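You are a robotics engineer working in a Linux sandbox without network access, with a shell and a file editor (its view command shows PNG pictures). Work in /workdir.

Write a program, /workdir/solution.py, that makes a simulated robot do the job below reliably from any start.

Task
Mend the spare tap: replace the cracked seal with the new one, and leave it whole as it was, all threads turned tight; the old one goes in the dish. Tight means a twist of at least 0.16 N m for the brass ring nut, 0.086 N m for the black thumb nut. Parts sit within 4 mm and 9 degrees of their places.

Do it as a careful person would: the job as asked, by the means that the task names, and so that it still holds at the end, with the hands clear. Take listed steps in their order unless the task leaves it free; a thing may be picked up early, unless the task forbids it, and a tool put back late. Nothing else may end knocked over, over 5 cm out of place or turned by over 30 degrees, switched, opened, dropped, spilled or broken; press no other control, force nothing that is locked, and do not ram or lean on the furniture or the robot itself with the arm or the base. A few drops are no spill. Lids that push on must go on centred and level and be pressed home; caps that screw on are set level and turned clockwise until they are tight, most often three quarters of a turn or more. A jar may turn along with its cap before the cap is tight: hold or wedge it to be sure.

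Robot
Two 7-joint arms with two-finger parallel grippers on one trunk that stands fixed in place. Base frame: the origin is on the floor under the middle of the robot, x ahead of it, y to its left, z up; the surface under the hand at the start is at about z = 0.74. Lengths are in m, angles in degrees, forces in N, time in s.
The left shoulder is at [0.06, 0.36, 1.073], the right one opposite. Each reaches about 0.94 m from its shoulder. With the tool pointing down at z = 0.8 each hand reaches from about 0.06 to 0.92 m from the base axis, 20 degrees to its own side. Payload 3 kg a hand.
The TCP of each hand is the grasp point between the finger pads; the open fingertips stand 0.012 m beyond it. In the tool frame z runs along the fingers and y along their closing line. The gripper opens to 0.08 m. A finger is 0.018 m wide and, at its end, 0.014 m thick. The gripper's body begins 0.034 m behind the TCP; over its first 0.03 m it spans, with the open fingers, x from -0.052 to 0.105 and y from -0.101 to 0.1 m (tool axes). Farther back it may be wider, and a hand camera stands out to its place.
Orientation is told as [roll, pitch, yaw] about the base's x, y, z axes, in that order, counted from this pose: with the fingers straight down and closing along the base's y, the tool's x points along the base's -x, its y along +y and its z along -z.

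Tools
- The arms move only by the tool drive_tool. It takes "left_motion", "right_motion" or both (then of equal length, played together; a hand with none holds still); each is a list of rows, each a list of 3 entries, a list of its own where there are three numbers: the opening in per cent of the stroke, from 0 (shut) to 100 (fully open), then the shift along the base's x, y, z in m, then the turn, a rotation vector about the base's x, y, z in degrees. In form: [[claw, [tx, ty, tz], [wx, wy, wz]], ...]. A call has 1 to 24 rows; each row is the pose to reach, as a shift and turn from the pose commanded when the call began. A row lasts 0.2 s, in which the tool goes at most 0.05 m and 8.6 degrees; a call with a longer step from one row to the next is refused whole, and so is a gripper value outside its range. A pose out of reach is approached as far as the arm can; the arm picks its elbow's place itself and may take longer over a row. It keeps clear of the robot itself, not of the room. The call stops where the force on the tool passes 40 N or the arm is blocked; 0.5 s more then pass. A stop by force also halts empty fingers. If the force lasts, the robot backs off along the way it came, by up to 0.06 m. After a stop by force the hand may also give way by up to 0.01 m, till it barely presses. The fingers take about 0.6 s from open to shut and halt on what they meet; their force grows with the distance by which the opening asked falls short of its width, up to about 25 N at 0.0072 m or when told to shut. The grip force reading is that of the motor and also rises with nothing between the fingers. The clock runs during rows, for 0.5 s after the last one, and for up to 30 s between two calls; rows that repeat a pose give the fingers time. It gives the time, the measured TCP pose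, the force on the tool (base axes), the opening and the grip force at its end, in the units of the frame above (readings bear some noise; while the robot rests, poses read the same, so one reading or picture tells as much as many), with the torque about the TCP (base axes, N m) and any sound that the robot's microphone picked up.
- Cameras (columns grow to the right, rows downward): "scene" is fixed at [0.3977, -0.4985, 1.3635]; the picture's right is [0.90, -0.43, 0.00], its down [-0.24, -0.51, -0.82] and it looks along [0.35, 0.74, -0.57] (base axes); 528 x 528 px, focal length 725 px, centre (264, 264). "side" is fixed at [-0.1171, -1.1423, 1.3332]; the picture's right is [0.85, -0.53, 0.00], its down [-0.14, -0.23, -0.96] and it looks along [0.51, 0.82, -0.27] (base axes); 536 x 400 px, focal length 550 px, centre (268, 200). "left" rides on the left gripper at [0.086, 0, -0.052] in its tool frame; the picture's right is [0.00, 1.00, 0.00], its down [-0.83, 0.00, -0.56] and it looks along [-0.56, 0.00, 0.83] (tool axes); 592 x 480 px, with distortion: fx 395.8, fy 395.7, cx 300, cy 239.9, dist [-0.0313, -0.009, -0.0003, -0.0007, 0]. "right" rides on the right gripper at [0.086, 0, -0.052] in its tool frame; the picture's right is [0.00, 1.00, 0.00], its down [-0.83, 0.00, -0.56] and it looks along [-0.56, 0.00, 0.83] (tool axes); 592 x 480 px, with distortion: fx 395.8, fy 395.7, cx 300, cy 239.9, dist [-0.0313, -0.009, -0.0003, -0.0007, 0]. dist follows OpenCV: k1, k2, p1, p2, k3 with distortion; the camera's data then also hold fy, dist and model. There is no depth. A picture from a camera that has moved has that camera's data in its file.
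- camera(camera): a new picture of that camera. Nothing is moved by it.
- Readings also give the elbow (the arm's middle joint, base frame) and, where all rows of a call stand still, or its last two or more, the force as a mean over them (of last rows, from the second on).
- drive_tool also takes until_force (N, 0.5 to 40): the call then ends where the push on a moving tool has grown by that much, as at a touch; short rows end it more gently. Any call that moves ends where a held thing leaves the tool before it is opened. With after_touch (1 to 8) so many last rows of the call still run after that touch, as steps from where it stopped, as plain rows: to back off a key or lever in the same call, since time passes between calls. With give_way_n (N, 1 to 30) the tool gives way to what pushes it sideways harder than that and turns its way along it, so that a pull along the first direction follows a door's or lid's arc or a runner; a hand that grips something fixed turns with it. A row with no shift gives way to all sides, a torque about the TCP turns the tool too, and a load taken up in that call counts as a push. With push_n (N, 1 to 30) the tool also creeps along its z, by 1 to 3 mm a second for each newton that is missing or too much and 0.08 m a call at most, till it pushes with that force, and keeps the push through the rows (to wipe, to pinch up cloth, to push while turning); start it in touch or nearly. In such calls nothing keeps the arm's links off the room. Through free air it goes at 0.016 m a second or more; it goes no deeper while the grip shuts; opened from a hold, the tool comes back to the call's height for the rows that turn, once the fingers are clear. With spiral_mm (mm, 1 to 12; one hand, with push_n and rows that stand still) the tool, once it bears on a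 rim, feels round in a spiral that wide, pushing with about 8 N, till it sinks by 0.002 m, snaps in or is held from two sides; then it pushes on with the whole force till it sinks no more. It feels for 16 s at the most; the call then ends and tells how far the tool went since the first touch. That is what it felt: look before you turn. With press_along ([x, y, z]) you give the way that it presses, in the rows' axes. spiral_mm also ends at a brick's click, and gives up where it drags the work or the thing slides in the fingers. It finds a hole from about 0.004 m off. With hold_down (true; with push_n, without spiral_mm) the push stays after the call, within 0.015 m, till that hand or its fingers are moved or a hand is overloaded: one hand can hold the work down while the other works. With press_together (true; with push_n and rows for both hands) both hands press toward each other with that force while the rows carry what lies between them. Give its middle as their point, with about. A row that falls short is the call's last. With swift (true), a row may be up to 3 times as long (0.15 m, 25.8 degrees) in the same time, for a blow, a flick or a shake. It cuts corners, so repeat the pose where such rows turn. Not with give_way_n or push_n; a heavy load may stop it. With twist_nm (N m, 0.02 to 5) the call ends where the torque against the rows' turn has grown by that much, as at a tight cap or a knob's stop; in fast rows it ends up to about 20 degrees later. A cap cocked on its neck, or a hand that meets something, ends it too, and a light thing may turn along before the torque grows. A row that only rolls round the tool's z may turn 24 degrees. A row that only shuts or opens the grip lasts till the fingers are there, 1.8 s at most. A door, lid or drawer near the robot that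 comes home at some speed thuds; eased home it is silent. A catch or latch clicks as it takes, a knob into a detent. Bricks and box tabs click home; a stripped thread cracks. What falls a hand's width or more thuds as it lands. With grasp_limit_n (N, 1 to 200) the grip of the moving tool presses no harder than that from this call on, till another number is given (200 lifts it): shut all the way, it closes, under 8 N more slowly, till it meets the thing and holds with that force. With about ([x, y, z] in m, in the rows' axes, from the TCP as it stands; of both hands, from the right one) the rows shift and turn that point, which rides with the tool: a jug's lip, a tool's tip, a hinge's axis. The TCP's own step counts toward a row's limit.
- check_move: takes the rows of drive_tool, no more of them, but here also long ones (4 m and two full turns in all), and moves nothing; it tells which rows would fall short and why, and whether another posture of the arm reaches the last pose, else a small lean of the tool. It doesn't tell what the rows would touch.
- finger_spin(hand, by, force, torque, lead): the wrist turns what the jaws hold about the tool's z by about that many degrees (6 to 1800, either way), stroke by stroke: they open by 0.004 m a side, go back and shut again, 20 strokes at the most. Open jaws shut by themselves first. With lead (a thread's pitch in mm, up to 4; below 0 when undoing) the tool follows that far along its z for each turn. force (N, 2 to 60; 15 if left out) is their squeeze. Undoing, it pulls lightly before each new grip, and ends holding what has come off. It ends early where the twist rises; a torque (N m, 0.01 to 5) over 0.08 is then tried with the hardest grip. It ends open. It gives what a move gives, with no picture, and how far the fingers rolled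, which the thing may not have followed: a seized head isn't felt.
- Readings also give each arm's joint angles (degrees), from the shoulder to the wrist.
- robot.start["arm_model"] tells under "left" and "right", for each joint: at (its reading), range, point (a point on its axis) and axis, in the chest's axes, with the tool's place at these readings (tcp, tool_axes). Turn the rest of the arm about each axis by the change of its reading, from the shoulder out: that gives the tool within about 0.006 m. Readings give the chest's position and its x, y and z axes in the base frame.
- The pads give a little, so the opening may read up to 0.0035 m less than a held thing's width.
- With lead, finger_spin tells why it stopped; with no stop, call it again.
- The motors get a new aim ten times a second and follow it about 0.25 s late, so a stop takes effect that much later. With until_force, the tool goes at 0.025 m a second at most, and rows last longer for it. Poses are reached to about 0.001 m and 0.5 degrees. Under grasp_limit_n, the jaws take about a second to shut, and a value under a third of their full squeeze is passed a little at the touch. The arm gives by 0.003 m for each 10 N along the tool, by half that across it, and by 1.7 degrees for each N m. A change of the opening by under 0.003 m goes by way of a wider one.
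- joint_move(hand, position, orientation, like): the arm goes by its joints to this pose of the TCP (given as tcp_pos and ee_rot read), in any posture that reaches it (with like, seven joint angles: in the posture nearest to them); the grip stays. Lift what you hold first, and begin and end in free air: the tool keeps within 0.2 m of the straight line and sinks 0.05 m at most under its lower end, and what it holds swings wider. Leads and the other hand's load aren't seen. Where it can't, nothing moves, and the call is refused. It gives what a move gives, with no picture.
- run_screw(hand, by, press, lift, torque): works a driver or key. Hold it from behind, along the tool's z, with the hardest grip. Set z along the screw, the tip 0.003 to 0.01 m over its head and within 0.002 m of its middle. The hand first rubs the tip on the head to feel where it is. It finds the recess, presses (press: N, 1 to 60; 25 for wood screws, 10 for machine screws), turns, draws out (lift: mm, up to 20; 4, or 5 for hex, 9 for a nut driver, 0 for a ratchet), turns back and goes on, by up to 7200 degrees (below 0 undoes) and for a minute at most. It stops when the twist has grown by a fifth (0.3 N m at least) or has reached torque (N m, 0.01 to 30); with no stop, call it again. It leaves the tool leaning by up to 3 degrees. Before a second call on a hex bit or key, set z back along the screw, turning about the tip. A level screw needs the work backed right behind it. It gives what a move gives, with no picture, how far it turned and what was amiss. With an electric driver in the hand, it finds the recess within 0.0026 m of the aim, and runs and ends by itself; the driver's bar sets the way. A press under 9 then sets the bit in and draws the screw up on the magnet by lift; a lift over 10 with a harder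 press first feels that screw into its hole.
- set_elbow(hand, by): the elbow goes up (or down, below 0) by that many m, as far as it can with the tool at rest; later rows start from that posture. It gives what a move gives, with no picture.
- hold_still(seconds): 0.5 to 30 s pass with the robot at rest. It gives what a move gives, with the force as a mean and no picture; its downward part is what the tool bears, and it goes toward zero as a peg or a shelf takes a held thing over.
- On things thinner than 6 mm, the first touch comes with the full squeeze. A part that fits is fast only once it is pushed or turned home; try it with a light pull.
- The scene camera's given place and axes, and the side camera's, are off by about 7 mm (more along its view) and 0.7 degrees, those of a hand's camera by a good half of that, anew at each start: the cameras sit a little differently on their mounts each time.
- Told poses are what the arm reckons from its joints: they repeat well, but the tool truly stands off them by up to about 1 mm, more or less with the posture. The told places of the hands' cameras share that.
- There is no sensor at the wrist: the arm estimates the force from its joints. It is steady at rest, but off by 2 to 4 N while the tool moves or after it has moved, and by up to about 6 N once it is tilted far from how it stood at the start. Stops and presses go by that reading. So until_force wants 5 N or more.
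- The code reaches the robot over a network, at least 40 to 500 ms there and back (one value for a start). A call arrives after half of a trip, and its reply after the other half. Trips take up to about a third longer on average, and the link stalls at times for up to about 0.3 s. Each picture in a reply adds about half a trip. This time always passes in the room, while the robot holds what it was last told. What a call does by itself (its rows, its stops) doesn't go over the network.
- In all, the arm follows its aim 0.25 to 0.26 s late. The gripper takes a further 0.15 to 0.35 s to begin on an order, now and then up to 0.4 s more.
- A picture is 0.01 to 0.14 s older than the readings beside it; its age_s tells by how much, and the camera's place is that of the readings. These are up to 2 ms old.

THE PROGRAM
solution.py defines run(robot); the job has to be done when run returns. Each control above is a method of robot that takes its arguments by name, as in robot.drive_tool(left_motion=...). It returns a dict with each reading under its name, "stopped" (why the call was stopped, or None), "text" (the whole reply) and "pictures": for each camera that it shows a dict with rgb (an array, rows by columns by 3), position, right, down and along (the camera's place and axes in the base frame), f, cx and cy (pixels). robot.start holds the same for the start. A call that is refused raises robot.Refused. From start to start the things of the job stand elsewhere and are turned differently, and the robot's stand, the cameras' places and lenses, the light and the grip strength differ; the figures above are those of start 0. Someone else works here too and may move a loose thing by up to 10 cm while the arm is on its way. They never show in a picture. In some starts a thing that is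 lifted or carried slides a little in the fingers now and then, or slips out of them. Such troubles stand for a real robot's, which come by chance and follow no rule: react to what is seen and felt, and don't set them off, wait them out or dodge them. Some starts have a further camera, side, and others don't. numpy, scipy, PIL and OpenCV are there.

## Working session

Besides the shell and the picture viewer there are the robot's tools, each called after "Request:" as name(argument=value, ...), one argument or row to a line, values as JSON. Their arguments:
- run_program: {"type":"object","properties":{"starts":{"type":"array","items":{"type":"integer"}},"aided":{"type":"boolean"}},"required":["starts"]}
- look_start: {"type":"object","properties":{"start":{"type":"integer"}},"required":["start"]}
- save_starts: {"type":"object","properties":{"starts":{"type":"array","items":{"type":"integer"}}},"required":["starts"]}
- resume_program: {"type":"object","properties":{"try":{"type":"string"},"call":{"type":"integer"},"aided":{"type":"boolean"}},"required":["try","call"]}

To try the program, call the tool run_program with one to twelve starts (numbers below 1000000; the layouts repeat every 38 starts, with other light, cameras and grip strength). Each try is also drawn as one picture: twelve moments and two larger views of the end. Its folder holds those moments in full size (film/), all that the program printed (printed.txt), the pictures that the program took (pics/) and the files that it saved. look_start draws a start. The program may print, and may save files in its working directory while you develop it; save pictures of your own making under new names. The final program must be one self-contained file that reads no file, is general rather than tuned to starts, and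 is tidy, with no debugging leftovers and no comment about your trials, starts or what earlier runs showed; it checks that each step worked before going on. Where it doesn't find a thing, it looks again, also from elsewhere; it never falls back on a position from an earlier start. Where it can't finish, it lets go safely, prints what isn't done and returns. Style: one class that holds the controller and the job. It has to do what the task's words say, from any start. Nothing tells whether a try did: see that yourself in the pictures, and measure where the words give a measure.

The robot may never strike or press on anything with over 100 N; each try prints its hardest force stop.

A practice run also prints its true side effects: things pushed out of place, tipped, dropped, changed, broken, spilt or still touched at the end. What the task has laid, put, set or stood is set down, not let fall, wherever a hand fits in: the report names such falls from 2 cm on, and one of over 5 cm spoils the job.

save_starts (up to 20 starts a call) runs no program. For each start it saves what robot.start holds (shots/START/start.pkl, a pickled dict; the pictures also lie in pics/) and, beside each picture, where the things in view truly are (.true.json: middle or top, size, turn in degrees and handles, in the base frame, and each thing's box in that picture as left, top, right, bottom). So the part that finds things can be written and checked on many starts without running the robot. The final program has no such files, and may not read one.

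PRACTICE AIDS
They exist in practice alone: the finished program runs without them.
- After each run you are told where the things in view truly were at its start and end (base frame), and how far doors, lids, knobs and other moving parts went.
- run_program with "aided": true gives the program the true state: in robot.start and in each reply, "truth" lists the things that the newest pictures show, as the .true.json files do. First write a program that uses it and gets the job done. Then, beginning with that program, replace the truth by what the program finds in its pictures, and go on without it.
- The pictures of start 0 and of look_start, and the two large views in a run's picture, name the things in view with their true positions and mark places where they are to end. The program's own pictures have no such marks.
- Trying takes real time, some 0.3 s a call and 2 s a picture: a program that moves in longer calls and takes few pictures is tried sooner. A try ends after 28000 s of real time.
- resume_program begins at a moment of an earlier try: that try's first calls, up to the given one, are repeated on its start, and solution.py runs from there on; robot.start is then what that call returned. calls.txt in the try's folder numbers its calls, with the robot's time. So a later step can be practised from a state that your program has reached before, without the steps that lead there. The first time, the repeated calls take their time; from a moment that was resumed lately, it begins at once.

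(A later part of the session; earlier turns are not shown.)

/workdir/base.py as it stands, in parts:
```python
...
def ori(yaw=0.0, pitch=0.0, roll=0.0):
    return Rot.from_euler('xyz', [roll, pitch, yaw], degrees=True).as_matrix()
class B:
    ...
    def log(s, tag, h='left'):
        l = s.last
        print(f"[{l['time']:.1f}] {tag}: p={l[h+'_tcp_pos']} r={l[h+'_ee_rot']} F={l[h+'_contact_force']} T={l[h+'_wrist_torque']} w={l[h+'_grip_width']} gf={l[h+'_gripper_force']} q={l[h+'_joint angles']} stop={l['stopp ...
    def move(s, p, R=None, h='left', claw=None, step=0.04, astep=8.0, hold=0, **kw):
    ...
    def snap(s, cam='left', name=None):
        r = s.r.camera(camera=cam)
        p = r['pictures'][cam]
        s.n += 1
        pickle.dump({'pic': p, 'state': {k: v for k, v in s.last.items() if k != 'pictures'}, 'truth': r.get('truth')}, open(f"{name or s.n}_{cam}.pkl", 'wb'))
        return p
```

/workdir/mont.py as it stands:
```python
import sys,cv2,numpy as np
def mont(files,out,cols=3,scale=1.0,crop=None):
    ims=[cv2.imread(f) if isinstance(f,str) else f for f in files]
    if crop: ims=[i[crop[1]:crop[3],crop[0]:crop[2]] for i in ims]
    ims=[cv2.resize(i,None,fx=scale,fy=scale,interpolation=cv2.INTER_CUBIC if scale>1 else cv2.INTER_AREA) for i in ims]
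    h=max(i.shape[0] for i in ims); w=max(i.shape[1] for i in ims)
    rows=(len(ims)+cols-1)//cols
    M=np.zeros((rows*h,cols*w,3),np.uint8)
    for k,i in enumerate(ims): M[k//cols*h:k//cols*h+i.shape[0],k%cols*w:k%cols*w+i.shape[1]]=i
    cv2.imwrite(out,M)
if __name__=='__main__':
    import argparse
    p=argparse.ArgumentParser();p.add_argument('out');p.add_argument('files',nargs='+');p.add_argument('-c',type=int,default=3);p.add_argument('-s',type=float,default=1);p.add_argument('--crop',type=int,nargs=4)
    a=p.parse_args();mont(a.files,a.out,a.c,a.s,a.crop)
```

```bash
cd /workdir; ls runs/004_start1 runs/004_start1/pics; head -30 runs/004_start1/printed.txt | cut -c1-200; cat runs/004_start1/calls.txt | cut -c1-150 | head; cat > rot.py <<'E'
import sys,cv2,pickle,argparse
from mont import mont
p=argparse.ArgumentParser();p.add_argument('out');p.add_argument('files',nargs='+');p.add_argument('-c',type=int,default=3);p.add_argument('-s',type=float,default=1);p.add_argument('--crop',type=int,nargs=4);p.add_argument('-n',action='store_true')
a=p.parse_args()
ims=[]
for f in a.files:
    i=cv2.imread(f) if f.endswith('png') else pickle.load(open(f,'rb'))['pic']['rgb'][...,::-1].copy()
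    ims.append(i if a.n else cv2.rotate(i,cv2.ROTATE_180))
mont(ims,a.out,a.c,a.s,a.crop)
E
```

```text
runs/004_start1:
10_left.pkl
1_left.pkl
2_left.pkl
3_left.pkl
4_left.pkl
5_left.pkl
6_left.pkl
7_left.pkl
8_left.pkl
9_left.pkl
calls.txt
film
film.png
pics
printed.txt
solution.py

runs/004_start1/pics:
000_left.json
000_left.png
000_right.json
000_right.png
000_scene.json
000_scene.png
000_side.json
000_side.png
003_left.json
003_left.png
006_left.json
006_left.png
008_left.json
008_left.png
010_left.json
010_left.png
012_left.json
012_left.png
015_left.json
015_left.png
017_left.json
017_left.png
019_left.json
019_left.png
022_left.json
022_left.png
024_left.json
024_left.png
025_left.json
025_left.png
[2.6] move: p=[0.5007, -0.3496, 1.1] r=[0.0, 0.0, -0.1] F=[0.2, -1.0, 0.0] T=[0.0, -0.03, 0.17] w=0.0801 gf=0.2 q=[6.2, -19.8, -4.4, 135.3, -1.7, 64.4, 2.8] stop=None
time: 2.6
left_tcp_pos: [0.4626, 0.2598, 1.0647]
left_ee_rot: [0.0, -0.1, 0.0]
left_contact_force: [0.3, -0.2, 0.9]
left_wrist_torque: [0.07, 0.01, -0.03]
left_grip_width: 0.0801
left_gripper_force: 0.1
left_joint angles: [8.4, -22.8, 5.2, 143.4, 2.3, 59.2, 12.1]
left_elbow: [0.012, 0.359, 1.396]
right_tcp_pos: [0.5007, -0.3496, 1.1]
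right_ee_rot: [0.0, 0.0, -0.1]
right_contact_force: [0.2, -1.0, 0.0]
right_wrist_torque: [0.0, -0.03, 0.17]
right_grip_width: 0.0801
right_gripper_force: 0.2
right_joint angles: [6.2, -19.8, -4.4, 135.3, -1.7, 64.4, 2.8]
right_elbow: [0.0311, -0.3702, 1.3979]
right joints allow a turn about the tool's z of: [120.0, -260.0]
chest position: [-0.0, 0.0001, 1.0728]
chest axes: [[1.0, 0.0, 0.0001], [0.0, 1.0, 0.0], [-0.0001, 0.0, 1.0]]
dict_keys(['stopped', 'text', 'time', 'left_tcp_pos', 'left_ee_rot', 'left_contact_force', 'left_wrist_torque', 'left_grip_width', 'left_gripper_force', 'left_joint angles', 'left_elbow', 'right_tcp_p
[4.8] move: p=[0.7197, 0.1496, 1.0309] r=[-0.1, -29.7, 0.2] F=[-1.2, 0.0, 2.4] T=[-0.02, -0.05, 0.16] w=0.0801 gf=0.1 q=[11.2, 16.8, 6.9, 111.9, -25.6, 24.9, 38.3] stop=None
[6.3] move: p=[0.8001, 0.1299, 1.0187] r=[0.2, -25.3, 0.0] F=[0.1, -0.5, 1.4] T=[-0.04, 0.02, 0.1] w=0.0801 gf=0.1 q=[11.0, 32.6, 8.8, 87.8, -20.5, 37.1, 31.3] stop=None
[8.0] move: p=[0.7998, 0.211, 1.0204] r=[-0.1, -25.1, -0.1] F=[0.9, 0.1, 1.4] T=[0.21, 0.08, 0.06] w=0.0801 gf=0.0 q=[3.5, 28.6, 9.6, 94.6, -16.7, 33.4, 22.9] stop=None
[9.5] move: p=[0.8001, 0.2498, 0.9507] r=[-0.1, -25.2, -0.1] F=[-0.8, 0.4, 2.4] T=[-0.07, -0.26, -0.16] w=0.0801 gf=0.0 q=[1.1, 33.0, 8.1, 98.6, -17.5, 24.5, 21.2] stop=None
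[10.8] move: p=[0.7898, 0.2496, 0.8792] r=[0.0, -20.0, 0.0] F=[-0.7, 0.4, 2.4] T=[0.03, -0.13, 0.14] w=0.0801 gf=0.1 q=[1.6, 39.2, 7.6, 97.4, -17.1, 24.6, 21.0] stop=None
[12.7] move: p=[0.7999, 0.2096, 0.9998] r=[0.2, 0.1, -0.2] F=[-0.1, 0.4, 0.7] T=[0.03, -0.06, 0.19] w=0.0801 gf=0.1 q=[3.8, 43.9, 12.4, 64.4, -9.2, 72.7, 15.4] stop=None
[14.4] move: p=[0.8247, 0.1294, 0.9744] r=[0.0, 0.0, 0.0] F=[0.8, 0.5, 2.0] T=[0.08, 0.19, 0.14] w=0.0801 gf=0.0 q=[14.4, 69.4, 10.3, 22.1, -9.7, 88.8, 18.3] stop=None
[16.1] move: p=[0.7944, 0.1157, 0.9208] r=[0.1, -0.1, 0.1] F=[1.9, 0.3, 2.3] T=[0.3, -0.2, 0.06] w=0.0801 gf=0.0 q=[13.2, 52.5, 8.7, 60.7, -7.6, 67.3, 21.6] stop=None
1 2.6 s drive_tool
2 4.8 s drive_tool
3 5.0 s camera
4 6.3 s drive_tool
5 6.5 s camera
6 8.0 s drive_tool
7 8.2 s camera
8 9.5 s drive_tool
9 9.7 s camera
10 10.8 s drive_tool
```

```bash
cd /workdir; R=runs/004_start1; python3 rot.py v/a.png $R/{2,3,4,5}_left.pkl -c 2 -s 1.6;  python3 rot.py v/b.png $R/{7,8,9,10}_left.pkl -c 2 -s 1.6
```

```text
(no output)
```

View /workdir/v/a.png

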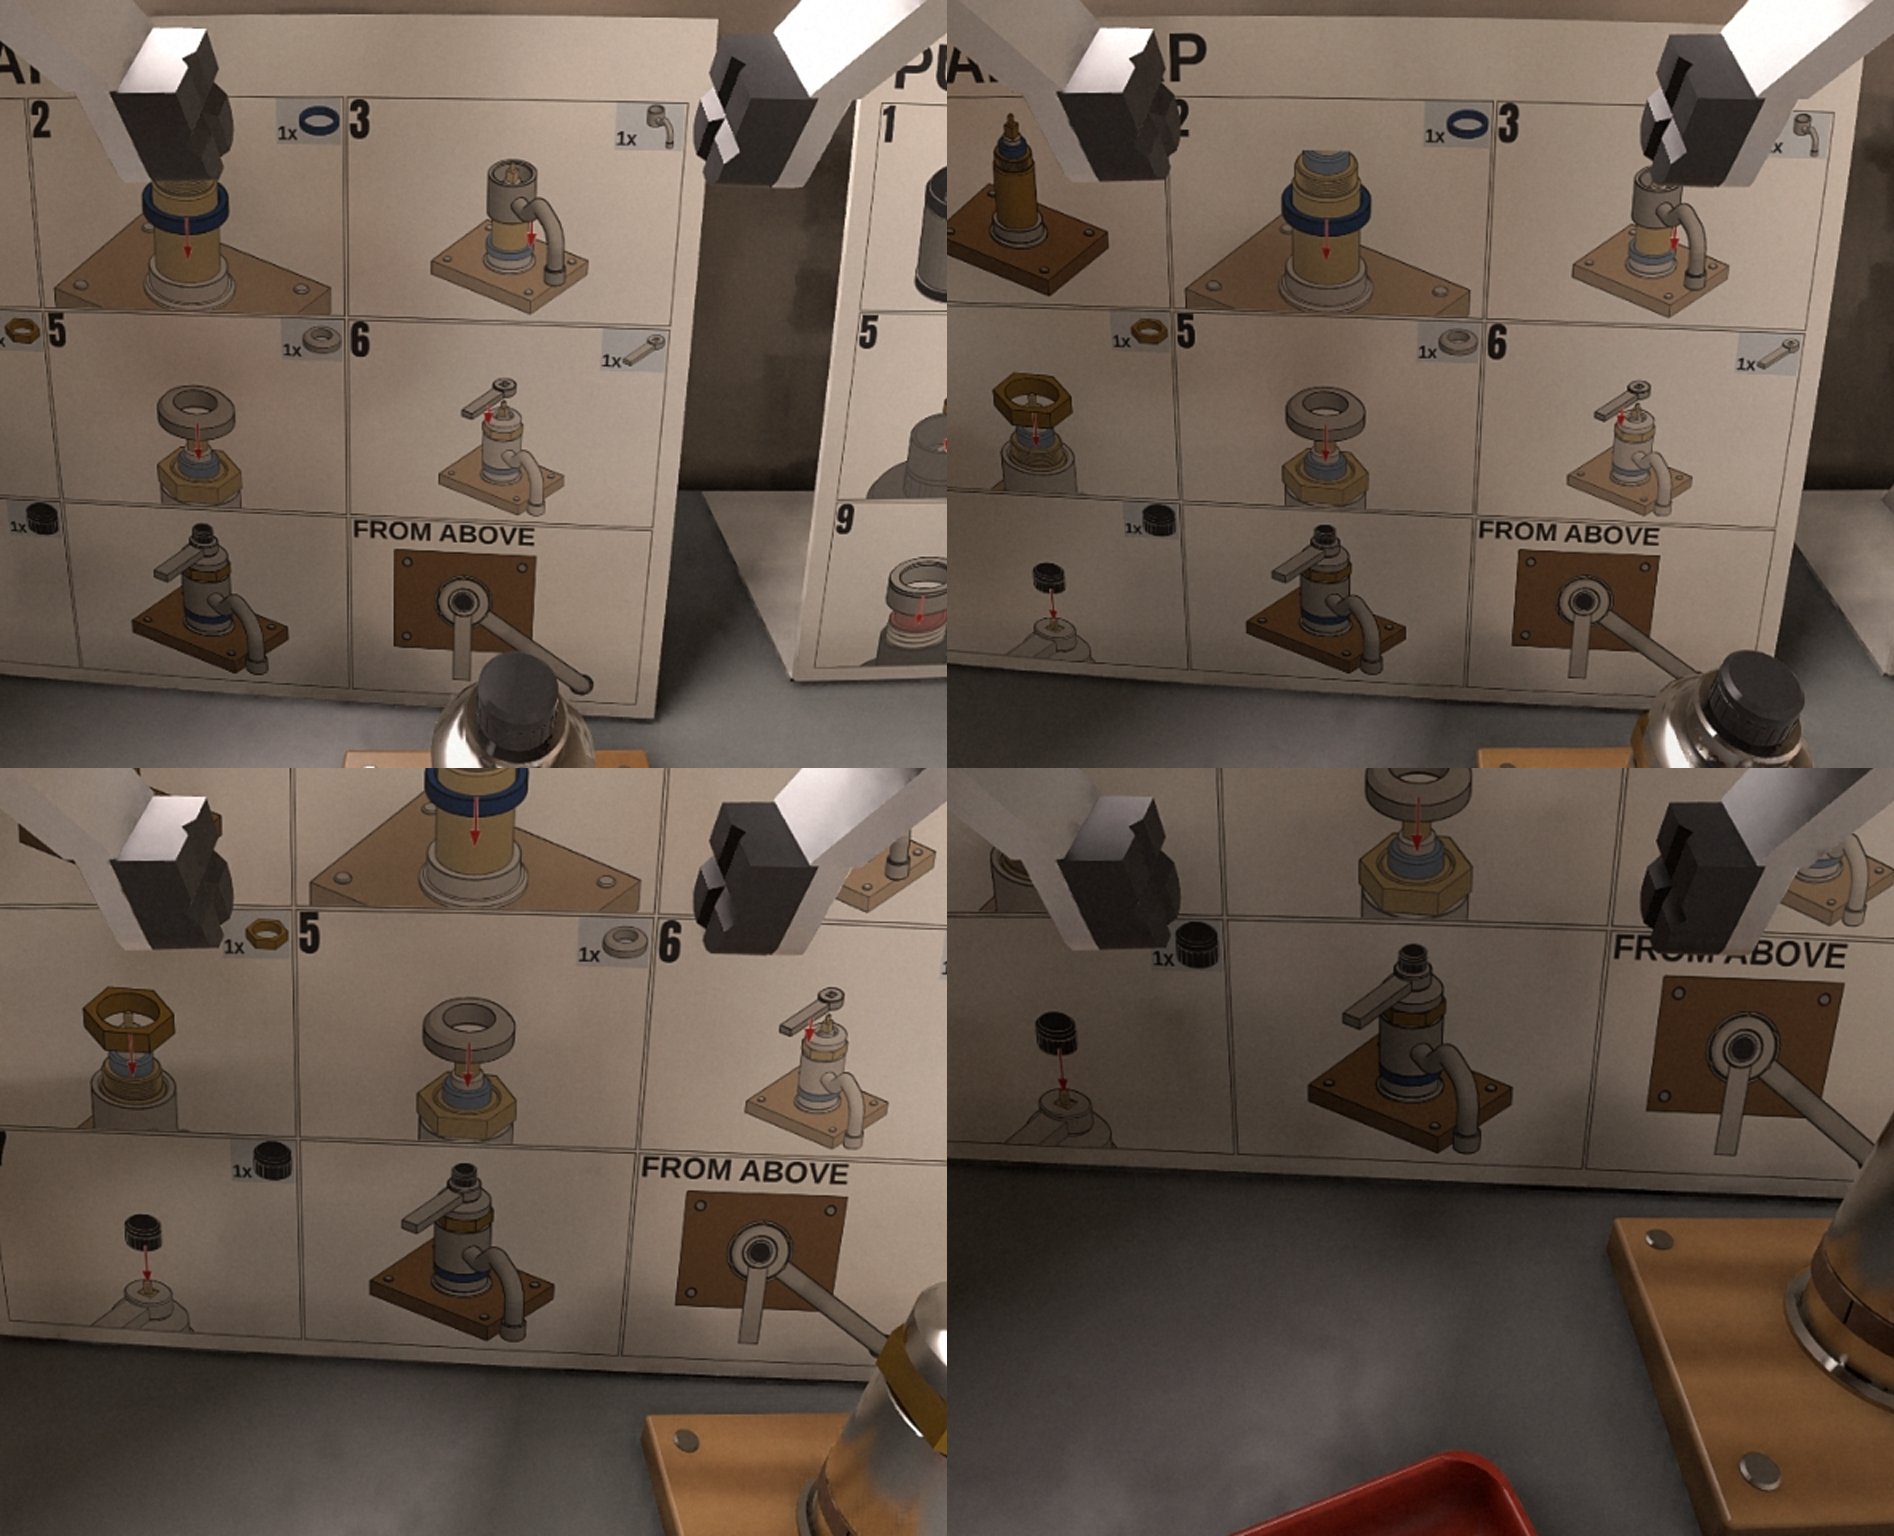

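View /workdir/v/b.png

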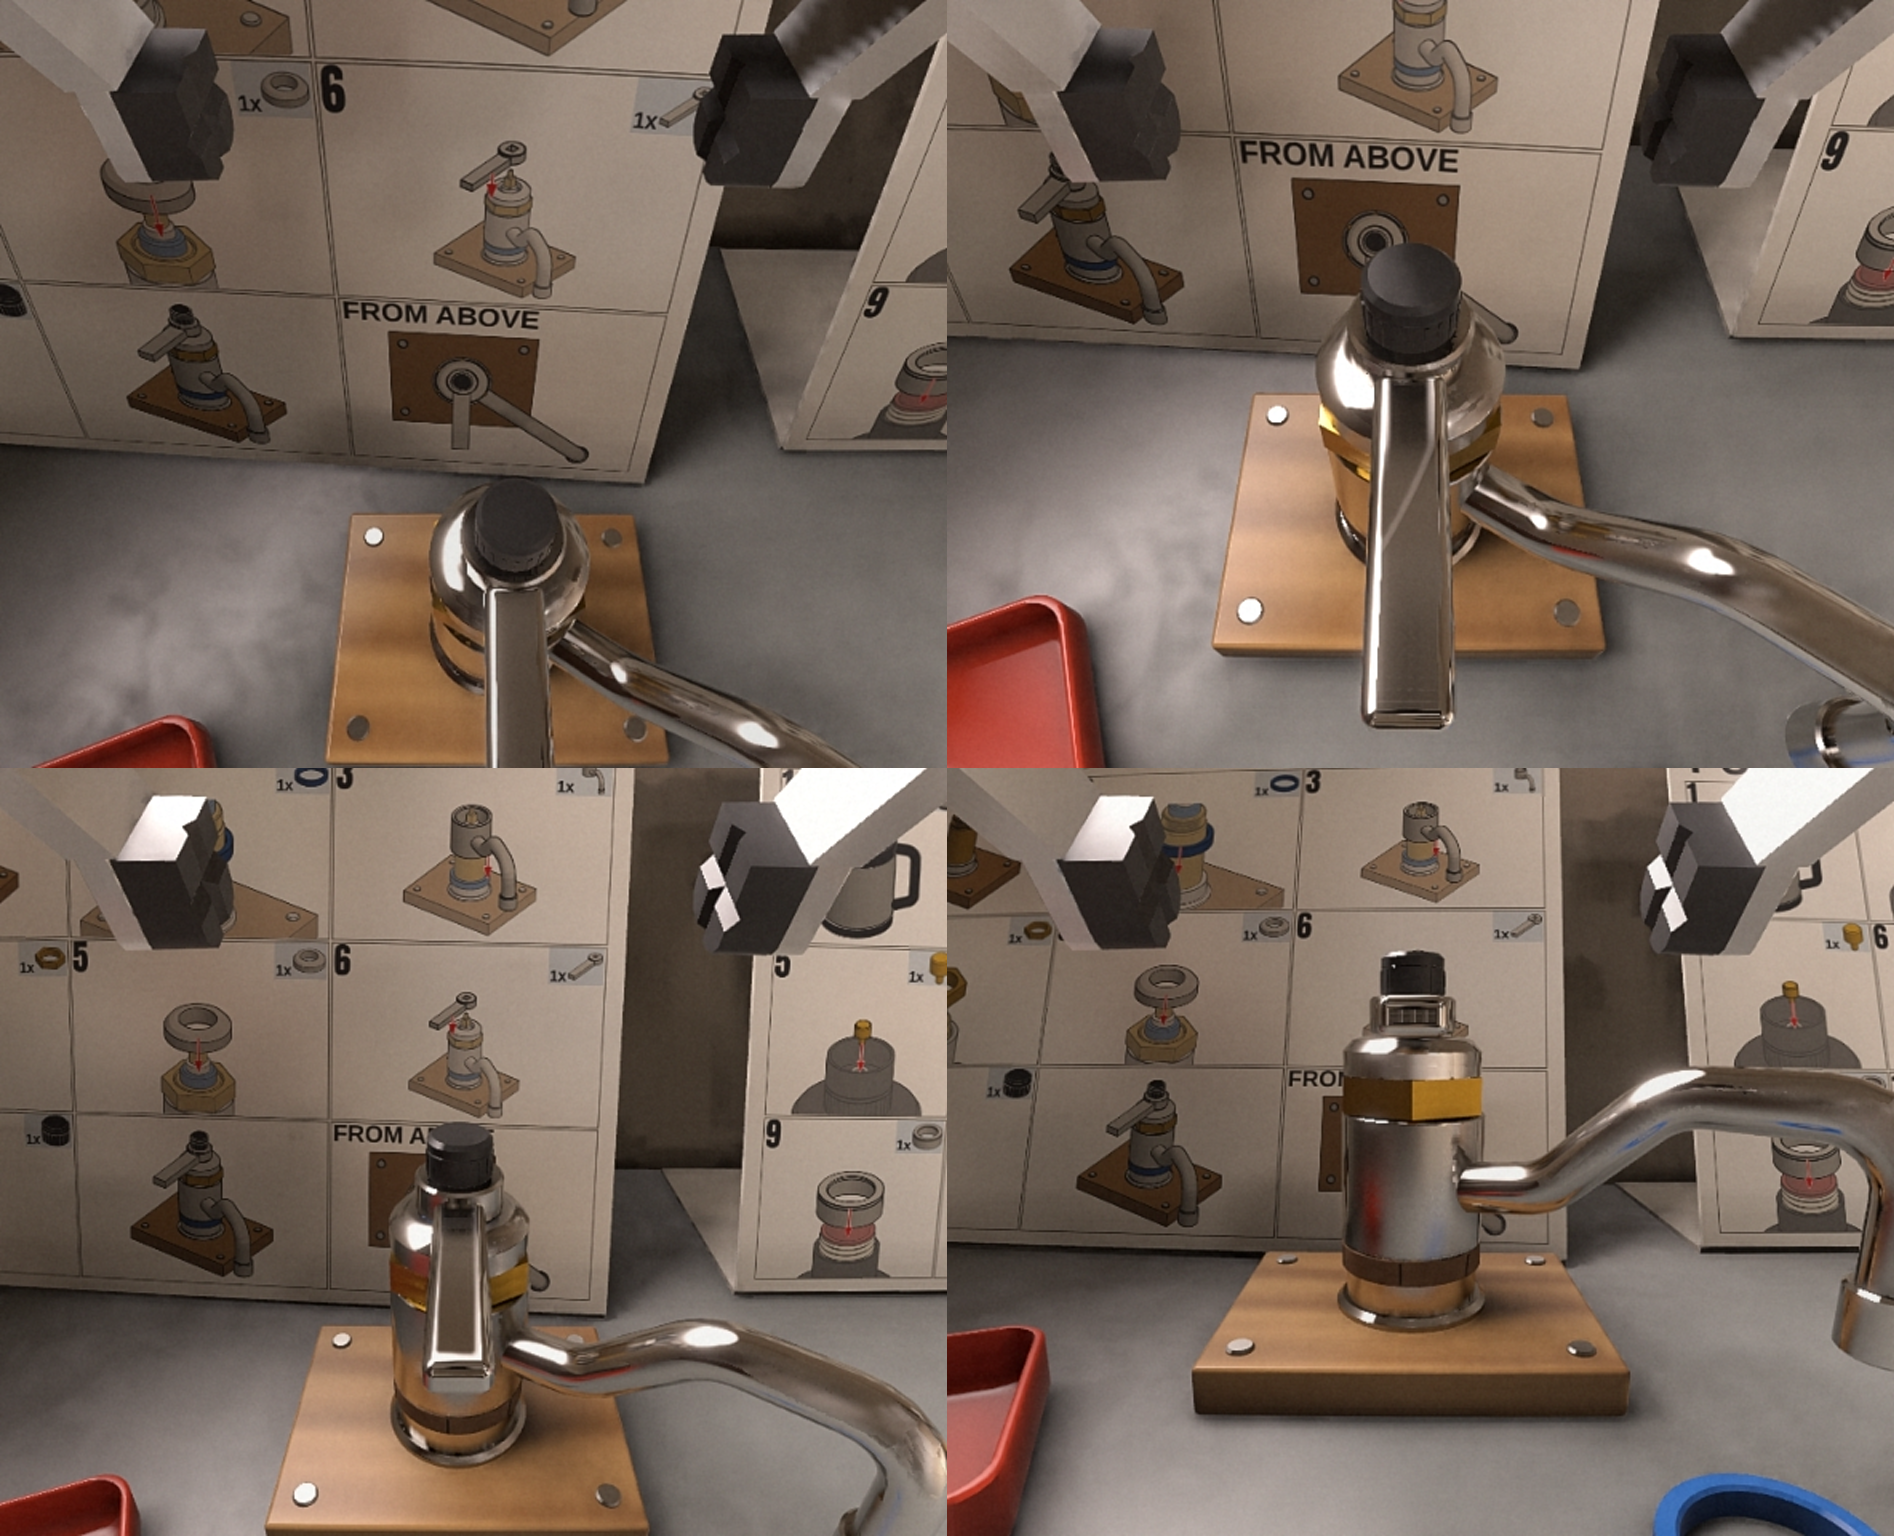

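```bash
cd /workdir; cat > e2.py <<'E'
def run(robot):
    b = B(robot)
    b.move([0.5,0.15,1.0], ori(0,0))
    b.move([0.5,-0.10,1.05], ori(90,-56), h='right')
    b.snap('right'); b.snap('scene')
    for y in (-90,90,170):
        b.move([0.5,0.15,1.0], ori(0 if y==90 else y-80 if y==170 else y,0)); b.move([0.5,0.15,1.0], ori(y,0)); b.snap('right')
    b.move([0.5,0.15,1.0], ori(90,0)); b.move([0.5,0.15,1.0], ori(0,0)); 
    b.move([0.5,0.10,1.0], ori(0,0,-70)); b.snap('right')
    for c in (60,30,0):
        b.move([0.5,0.10,1.0], claw=c, hold=4); b.snap('left')
    b.snap('right')
E
cat base.py e2.py > solution.py
```

```text
(no output)
```

Request:
run_program(
  starts=[1],
  aided=true,
)

```text
start 1: the program ran to its end; ended at 35 s after 24 calls; force stops 0; side effects: none; picture: runs/005_start1/film.png
truly, at the start (base frame, m): new seal middle [0.685, 0.039, 0.744], turned -109.0 degrees; swivel spout middle [0.759, 0.063, 0.814], turned -125.0 degrees; chrome handle middle [0.761, 0.115, 0.858], turned -90.0 degrees; brass ring nut middle [0.795, 0.115, 0.832], turned -90.0 degrees; chrome dome middle [0.795, 0.115, 0.845], turned -90.0 degrees; black thumb nut middle [0.795, 0.115, 0.871], turned -90.0 degrees; cracked seal middle [0.795, 0.115, 0.775], turned -90.0 degrees; dish inside top [0.705, 0.261, 0.744], turned -68.0 degrees; short siphon middle [0.76, -0.17, 0.827], turned -90.0 degrees; air valve middle [0.64, -0.19, 0.756], turned -90.0 degrees; wooden valve holder middle [0.64, -0.19, 0.748], turned -90.0 degrees; pump chamber middle [0.725, -0.27, 0.764], turned -90.0 degrees; neck gasket middle [0.635, -0.285, 0.747], turned -90.0 degrees; wooden siphon holder middle [0.76, -0.17, 0.77], turned -90.0 degrees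; dish middle [0.705, 0.261, 0.751], turned -68.0 degrees; small pump flask middle [0.76, -0.423, 0.817], turned -90.0 degrees
truly, at the end (base frame, m): new seal middle [0.685, 0.039, 0.744], turned -109.0 degrees; swivel spout middle [0.759, 0.063, 0.814], turned -125.0 degrees; chrome handle middle [0.761, 0.115, 0.858], turned -90.0 degrees; brass ring nut middle [0.795, 0.115, 0.832], turned -90.0 degrees; chrome dome middle [0.795, 0.115, 0.845], turned -90.0 degrees; black thumb nut middle [0.795, 0.115, 0.871], turned -90.0 degrees; cracked seal middle [0.795, 0.115, 0.775], turned -90.0 degrees; dish inside top [0.705, 0.261, 0.744], turned -68.0 degrees; short siphon middle [0.76, -0.17, 0.827], turned -90.0 degrees; air valve middle [0.64, -0.19, 0.756], turned -90.0 degrees; wooden valve holder middle [0.64, -0.19, 0.748], turned -90.0 degrees; dish middle [0.705, 0.261, 0.751], turned -68.0 degrees; neck gasket middle [0.635, -0.285, 0.747], turned -90.0 degrees; wooden siphon holder middle [0.76, -0.17, 0.77], turned -90.0 degrees; pump chamber middle [0.725, -0.27, 0.764], turned -90.0 degrees; flask spout middle [0.616, -0.405, 0.751], turned -170.0 degrees
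[1.4] move: p=[0.4994, 0.1496, 0.9997] r=[0.1, 0.0, 0.0] F=[-0.4, 1.0, 2.2] T=[-0.05, -0.12, -0.03] w=0.0801 gf=0.0 q=[12.3, -5.1, 13.3, 135.7, 1.4, 49.3, 24.6] stop=None
[4.7] move: p=[0.5007, -0.0998, 1.0506] r=[-0.3, -56.2, 90.5] F=[-1.6, -0.5, 0.4] T=[-0.15, -0.1, 0.17] w=0.0801 gf=0.0 q=[25.5, -7.5, -8.0, 139.2, 71.6, 55.5, -121.0] stop=None
[8.2] move: p=[0.5004, 0.15, 1.0] r=[-0.1, 0.0, -90.2] F=[0.7, -0.7, 0.7] T=[0.35, -0.05, 0.29] w=0.0801 gf=0.0 q=[16.1, -5.0, 9.3, 135.6, 1.1, 49.4, -65.5] stop=None
[9.1] move: p=[0.5005, 0.1501, 1.0] r=[-0.1, 0.0, -89.9] F=[0.5, -0.4, 0.9] T=[0.29, -0.03, 0.29] w=0.0801 gf=0.0 q=[16.1, -5.0, 9.3, 135.6, 1.1, 49.4, -65.2] stop=None
[12.4] move: p=[0.5, 0.1502, 1.0005] r=[0.2, 0.1, 0.2] F=[0.7, -0.4, 0.3] T=[0.06, -0.04, 0.1] w=0.0801 gf=0.0 q=[12.2, -5.1, 13.2, 135.5, 1.4, 49.6, 24.6] stop=None
[15.4] move: p=[0.4999, 0.1504, 0.9995] r=[0.2, 0.0, 90.3] F=[0.4, 0.4, 2.5] T=[0.08, -0.06, 0.16] w=0.0801 gf=0.1 q=[8.2, -5.1, 17.1, 135.7, 2.1, 49.4, 114.2] stop=None
[16.5] move: p=[0.5, 0.1492, 1.0006] r=[-0.3, -0.1, 89.5] F=[1.2, 0.4, 2.3] T=[0.19, 0.01, 0.12] w=0.0801 gf=0.1 q=[8.3, -5.3, 17.2, 135.8, 1.8, 49.1, 113.8] stop=None
[19.5] move: p=[0.5002, 0.1504, 0.9992] r=[0.1, 0.2, 144.3] F=[-0.1, 0.4, 0.8] T=[0.21, 0.07, -0.08] w=0.0801 gf=0.0 q=[-77.5, -98.6, 68.9, 128.5, 83.8, 111.8, 118.7] stop=None
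[21.8] move: p=[0.4994, 0.1504, 1.0001] r=[-0.1, -0.1, 89.7] F=[1.6, 0.6, -0.6] T=[0.06, 0.05, 0.31] w=0.0801 gf=0.1 q=[-71.1, -79.7, 75.0, 129.3, 72.5, 94.6, 67.2] stop=None
[24.9] move: p=[0.5004, 0.1501, 1.0005] r=[-0.3, 0.1, 0.2] F=[0.4, 0.6, 2.7] T=[0.29, -0.12, 0.15] w=0.0801 gf=0.0 q=[-68.5, -68.6, 77.6, 129.8, 66.0, 85.6, -19.4] stop=None
[27.4] move: p=[0.4996, 0.0995, 1.0001] r=[-69.8, 0.0, 0.0] F=[-1.6, 0.1, 1.9] T=[0.14, -0.1, 0.44] w=0.0801 gf=0.1 q=[-82.1, -35.8, 89.2, 141.2, 104.8, 97.6, -46.4] stop=None
[29.7] move: p=[0.5001, 0.0998, 0.9997] r=[-69.8, 0.1, 0.0] F=[-1.8, 0.1, 2.0] T=[0.08, -0.09, 0.33] w=0.0479 gf=0.0 q=[-82.4, -35.7, 89.4, 141.1, 104.8, 97.6, -46.4] stop=None
[32.0] move: p=[0.5002, 0.0999, 0.9998] r=[-69.8, 0.0, 0.0] F=[-1.7, 0.0, 1.8] T=[0.13, -0.07, 0.38] w=0.024 gf=0.2 q=[-82.4, -35.7, 89.4, 141.1, 104.8, 97.6, -46.4] stop=None
[34.3] move: p=[0.4999, 0.1006, 1.0009] r=[-69.8, 0.1, 0.0] F=[-0.6, -0.3, 2.6] T=[0.28, -0.02, 0.27] w=0.0 gf=17.8 q=[-82.3, -35.7, 89.2, 141.1, 104.7, 97.7, -46.3] stop=None
```

```bash
cd /workdir; R=runs/005_start1; ls $R; python3 rot.py v/a.png $R/{1,3,4,6}_right.pkl -c 2 -s 1.5;  python3 rot.py v/b.png $R/{7,8,9}_left.pkl $R/10_right.pkl -c 2 -s 1.2
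```

```text
10_right.pkl
1_right.pkl
2_scene.pkl
3_right.pkl
4_right.pkl
5_right.pkl
6_right.pkl
7_left.pkl
8_left.pkl
9_left.pkl
calls.txt
film
film.png
pics
printed.txt
solution.py
```

View /workdir/v/a.png

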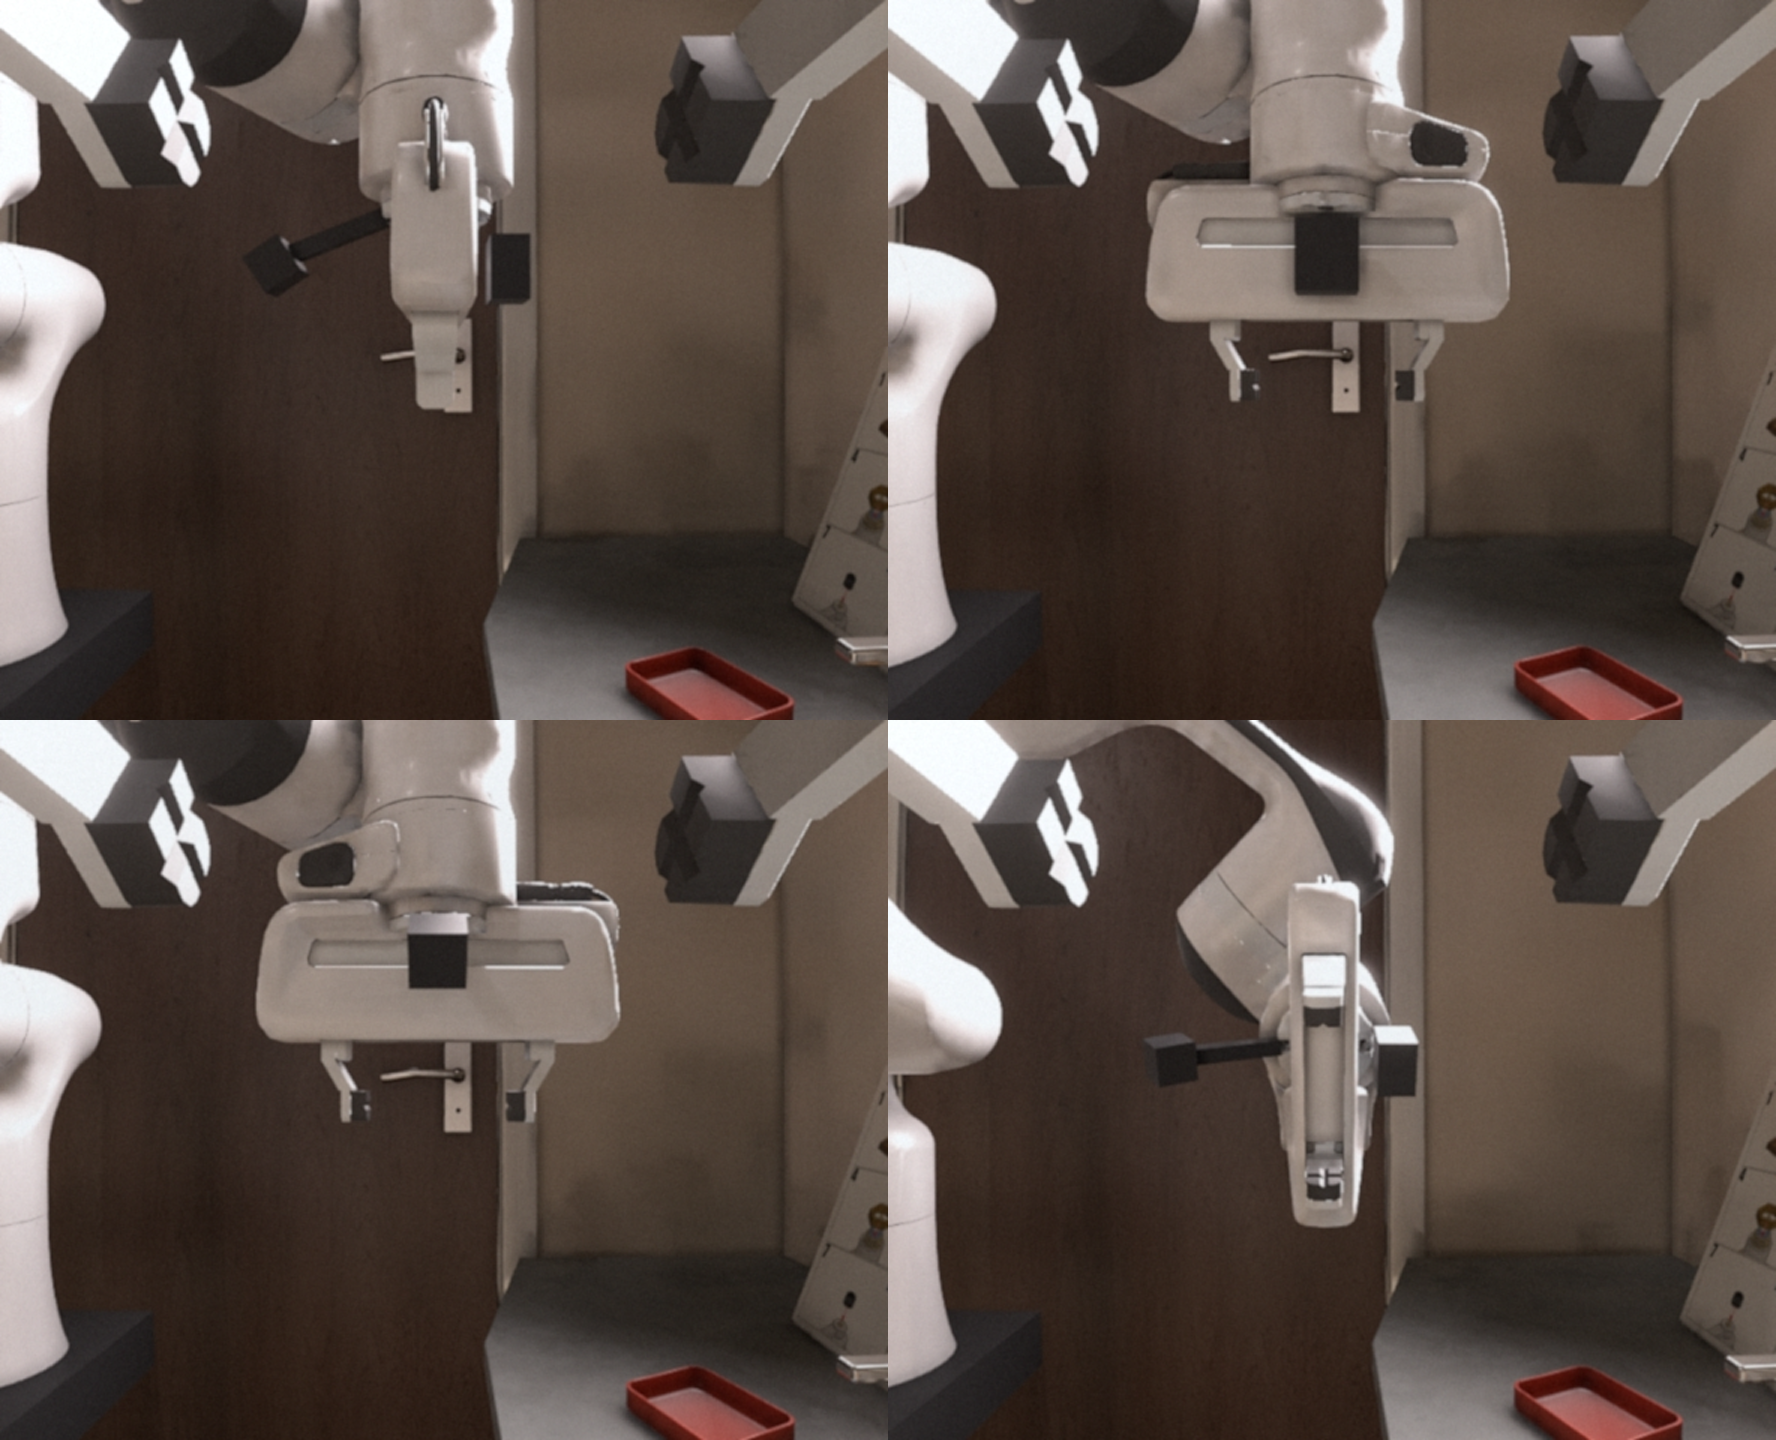

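View /workdir/v/b.png

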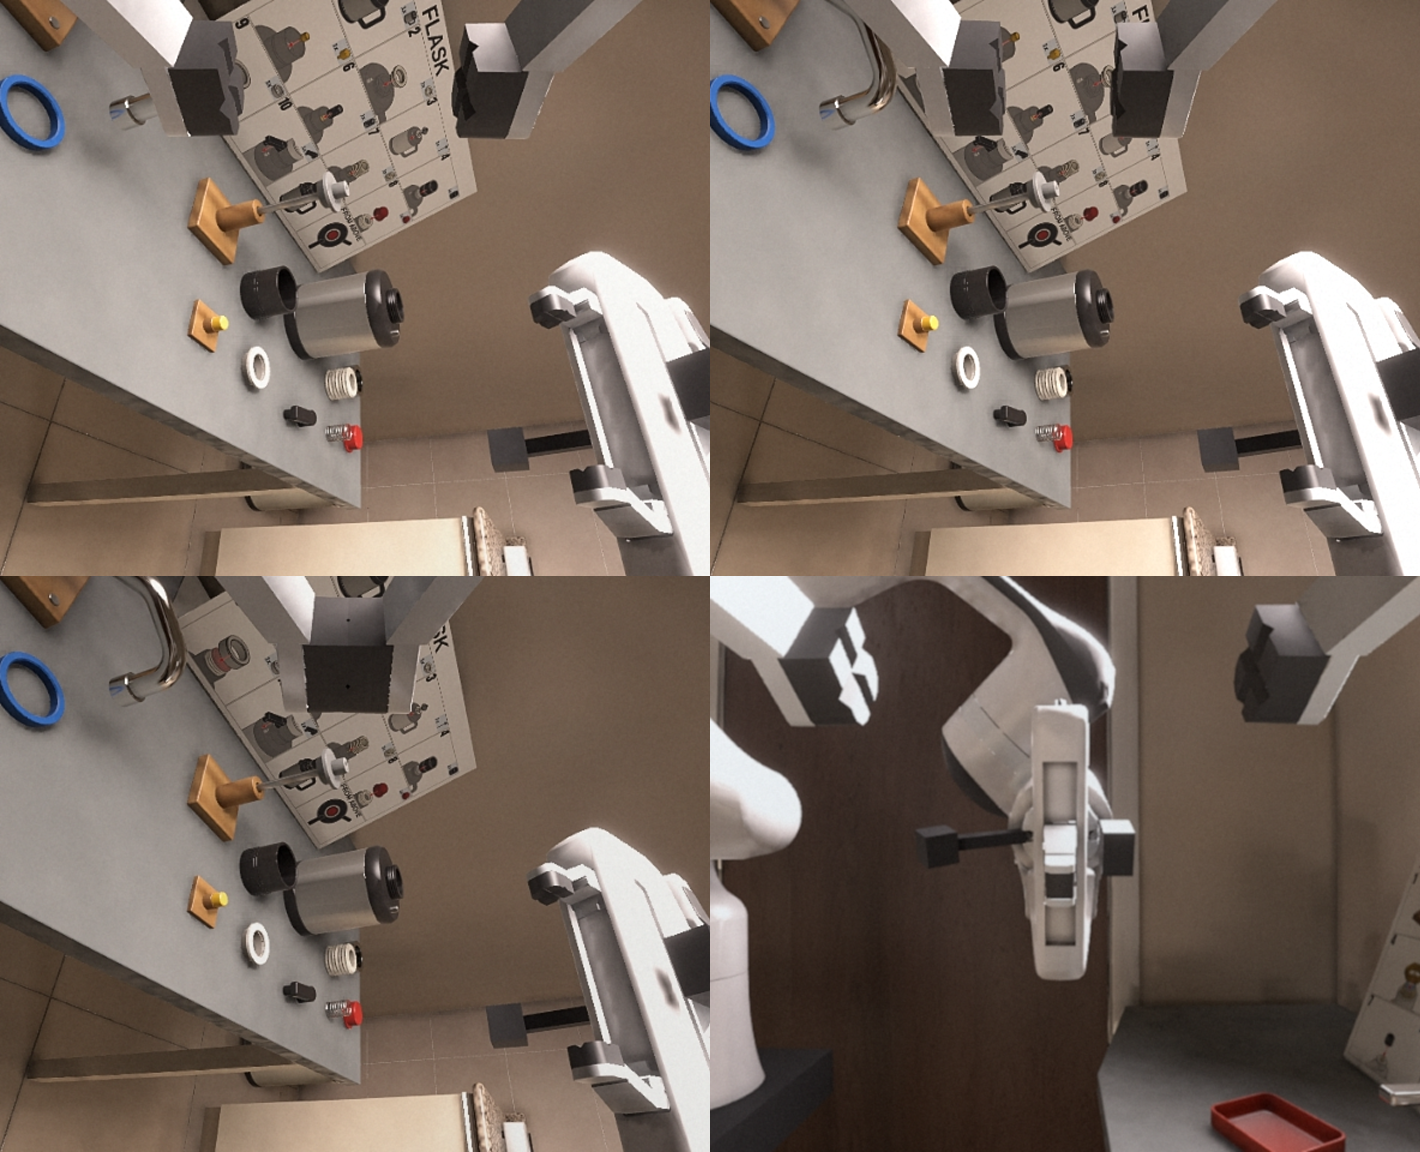

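```bash
cd /workdir; cat >> base.py <<'E'
    def call(s, name, h='left', **kw):
        s.last = getattr(s.r, name)(**kw)
        s.log(name, h); s.extra()
        return s.last
    def extra(s):
        t = [l for l in s.last['text'].split('\n') if not l.startswith(('left_','right_','time','chest','right joints','left joints'))]
        if t: print('    >>', t)
    def truth(s, *names):
        T = s.last.get('truth') or []
        if isinstance(T, dict): T = T['things']
        for t in T:
            if any(n in t['name'] for n in names): print('     T', t['name'], t.get('centre'), t['yaw'], t.get('tilt'), t.get('foot_top_z'))
    def grip(s, claw, h='left', **kw):
        s.claw[h] = claw
        return s.call('drive_tool', h, **{h+'_motion': [[claw,[0,0,0],[0,0,0]]]}, **kw)
    def turn(s, deg, dz=0, step=12, **kw):
        n = int(np.ceil(abs(deg)/step))
        return s.call('drive_tool', left_motion=[[s.claw['left'],[0,0,dz*(i+1)/n],[0,0,deg*(i+1)/n]] for i in range(n)], **kw)
E
cat > e3.py <<'E'
def run(robot):
    b = B(robot)
    b.move([0.52,-0.25,1.0], ori(0,0), h='right')
    b.move([0.70,-0.04,0.93], ori(60,-40), h='right')
    b.move([0.795,0.115,0.93], ori(-90,0), claw=45)
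    b.move([0.795,0.115,0.878], ori(-90,0), step=0.01)
    b.snap('right')
    b.grip(0); b.snap(); b.truth('thumb')
    for k in range(8):
        b.turn(20); b.truth('thumb')
    b.snap(); b.truth('thumb')
    b.grip(45); b.turn(-70); b.grip(0)
    b.call('finger_spin', hand='left', by=-360, lead=-1.0); b.truth('thumb')
    b.snap(); b.snap('right')
    b.call('finger_spin', hand='left', by=-1000, lead=-1.0); b.truth('thumb')
    b.snap(); b.snap('right')
E
cat base.py e3.py > solution.py
```

```text
(no output)
```

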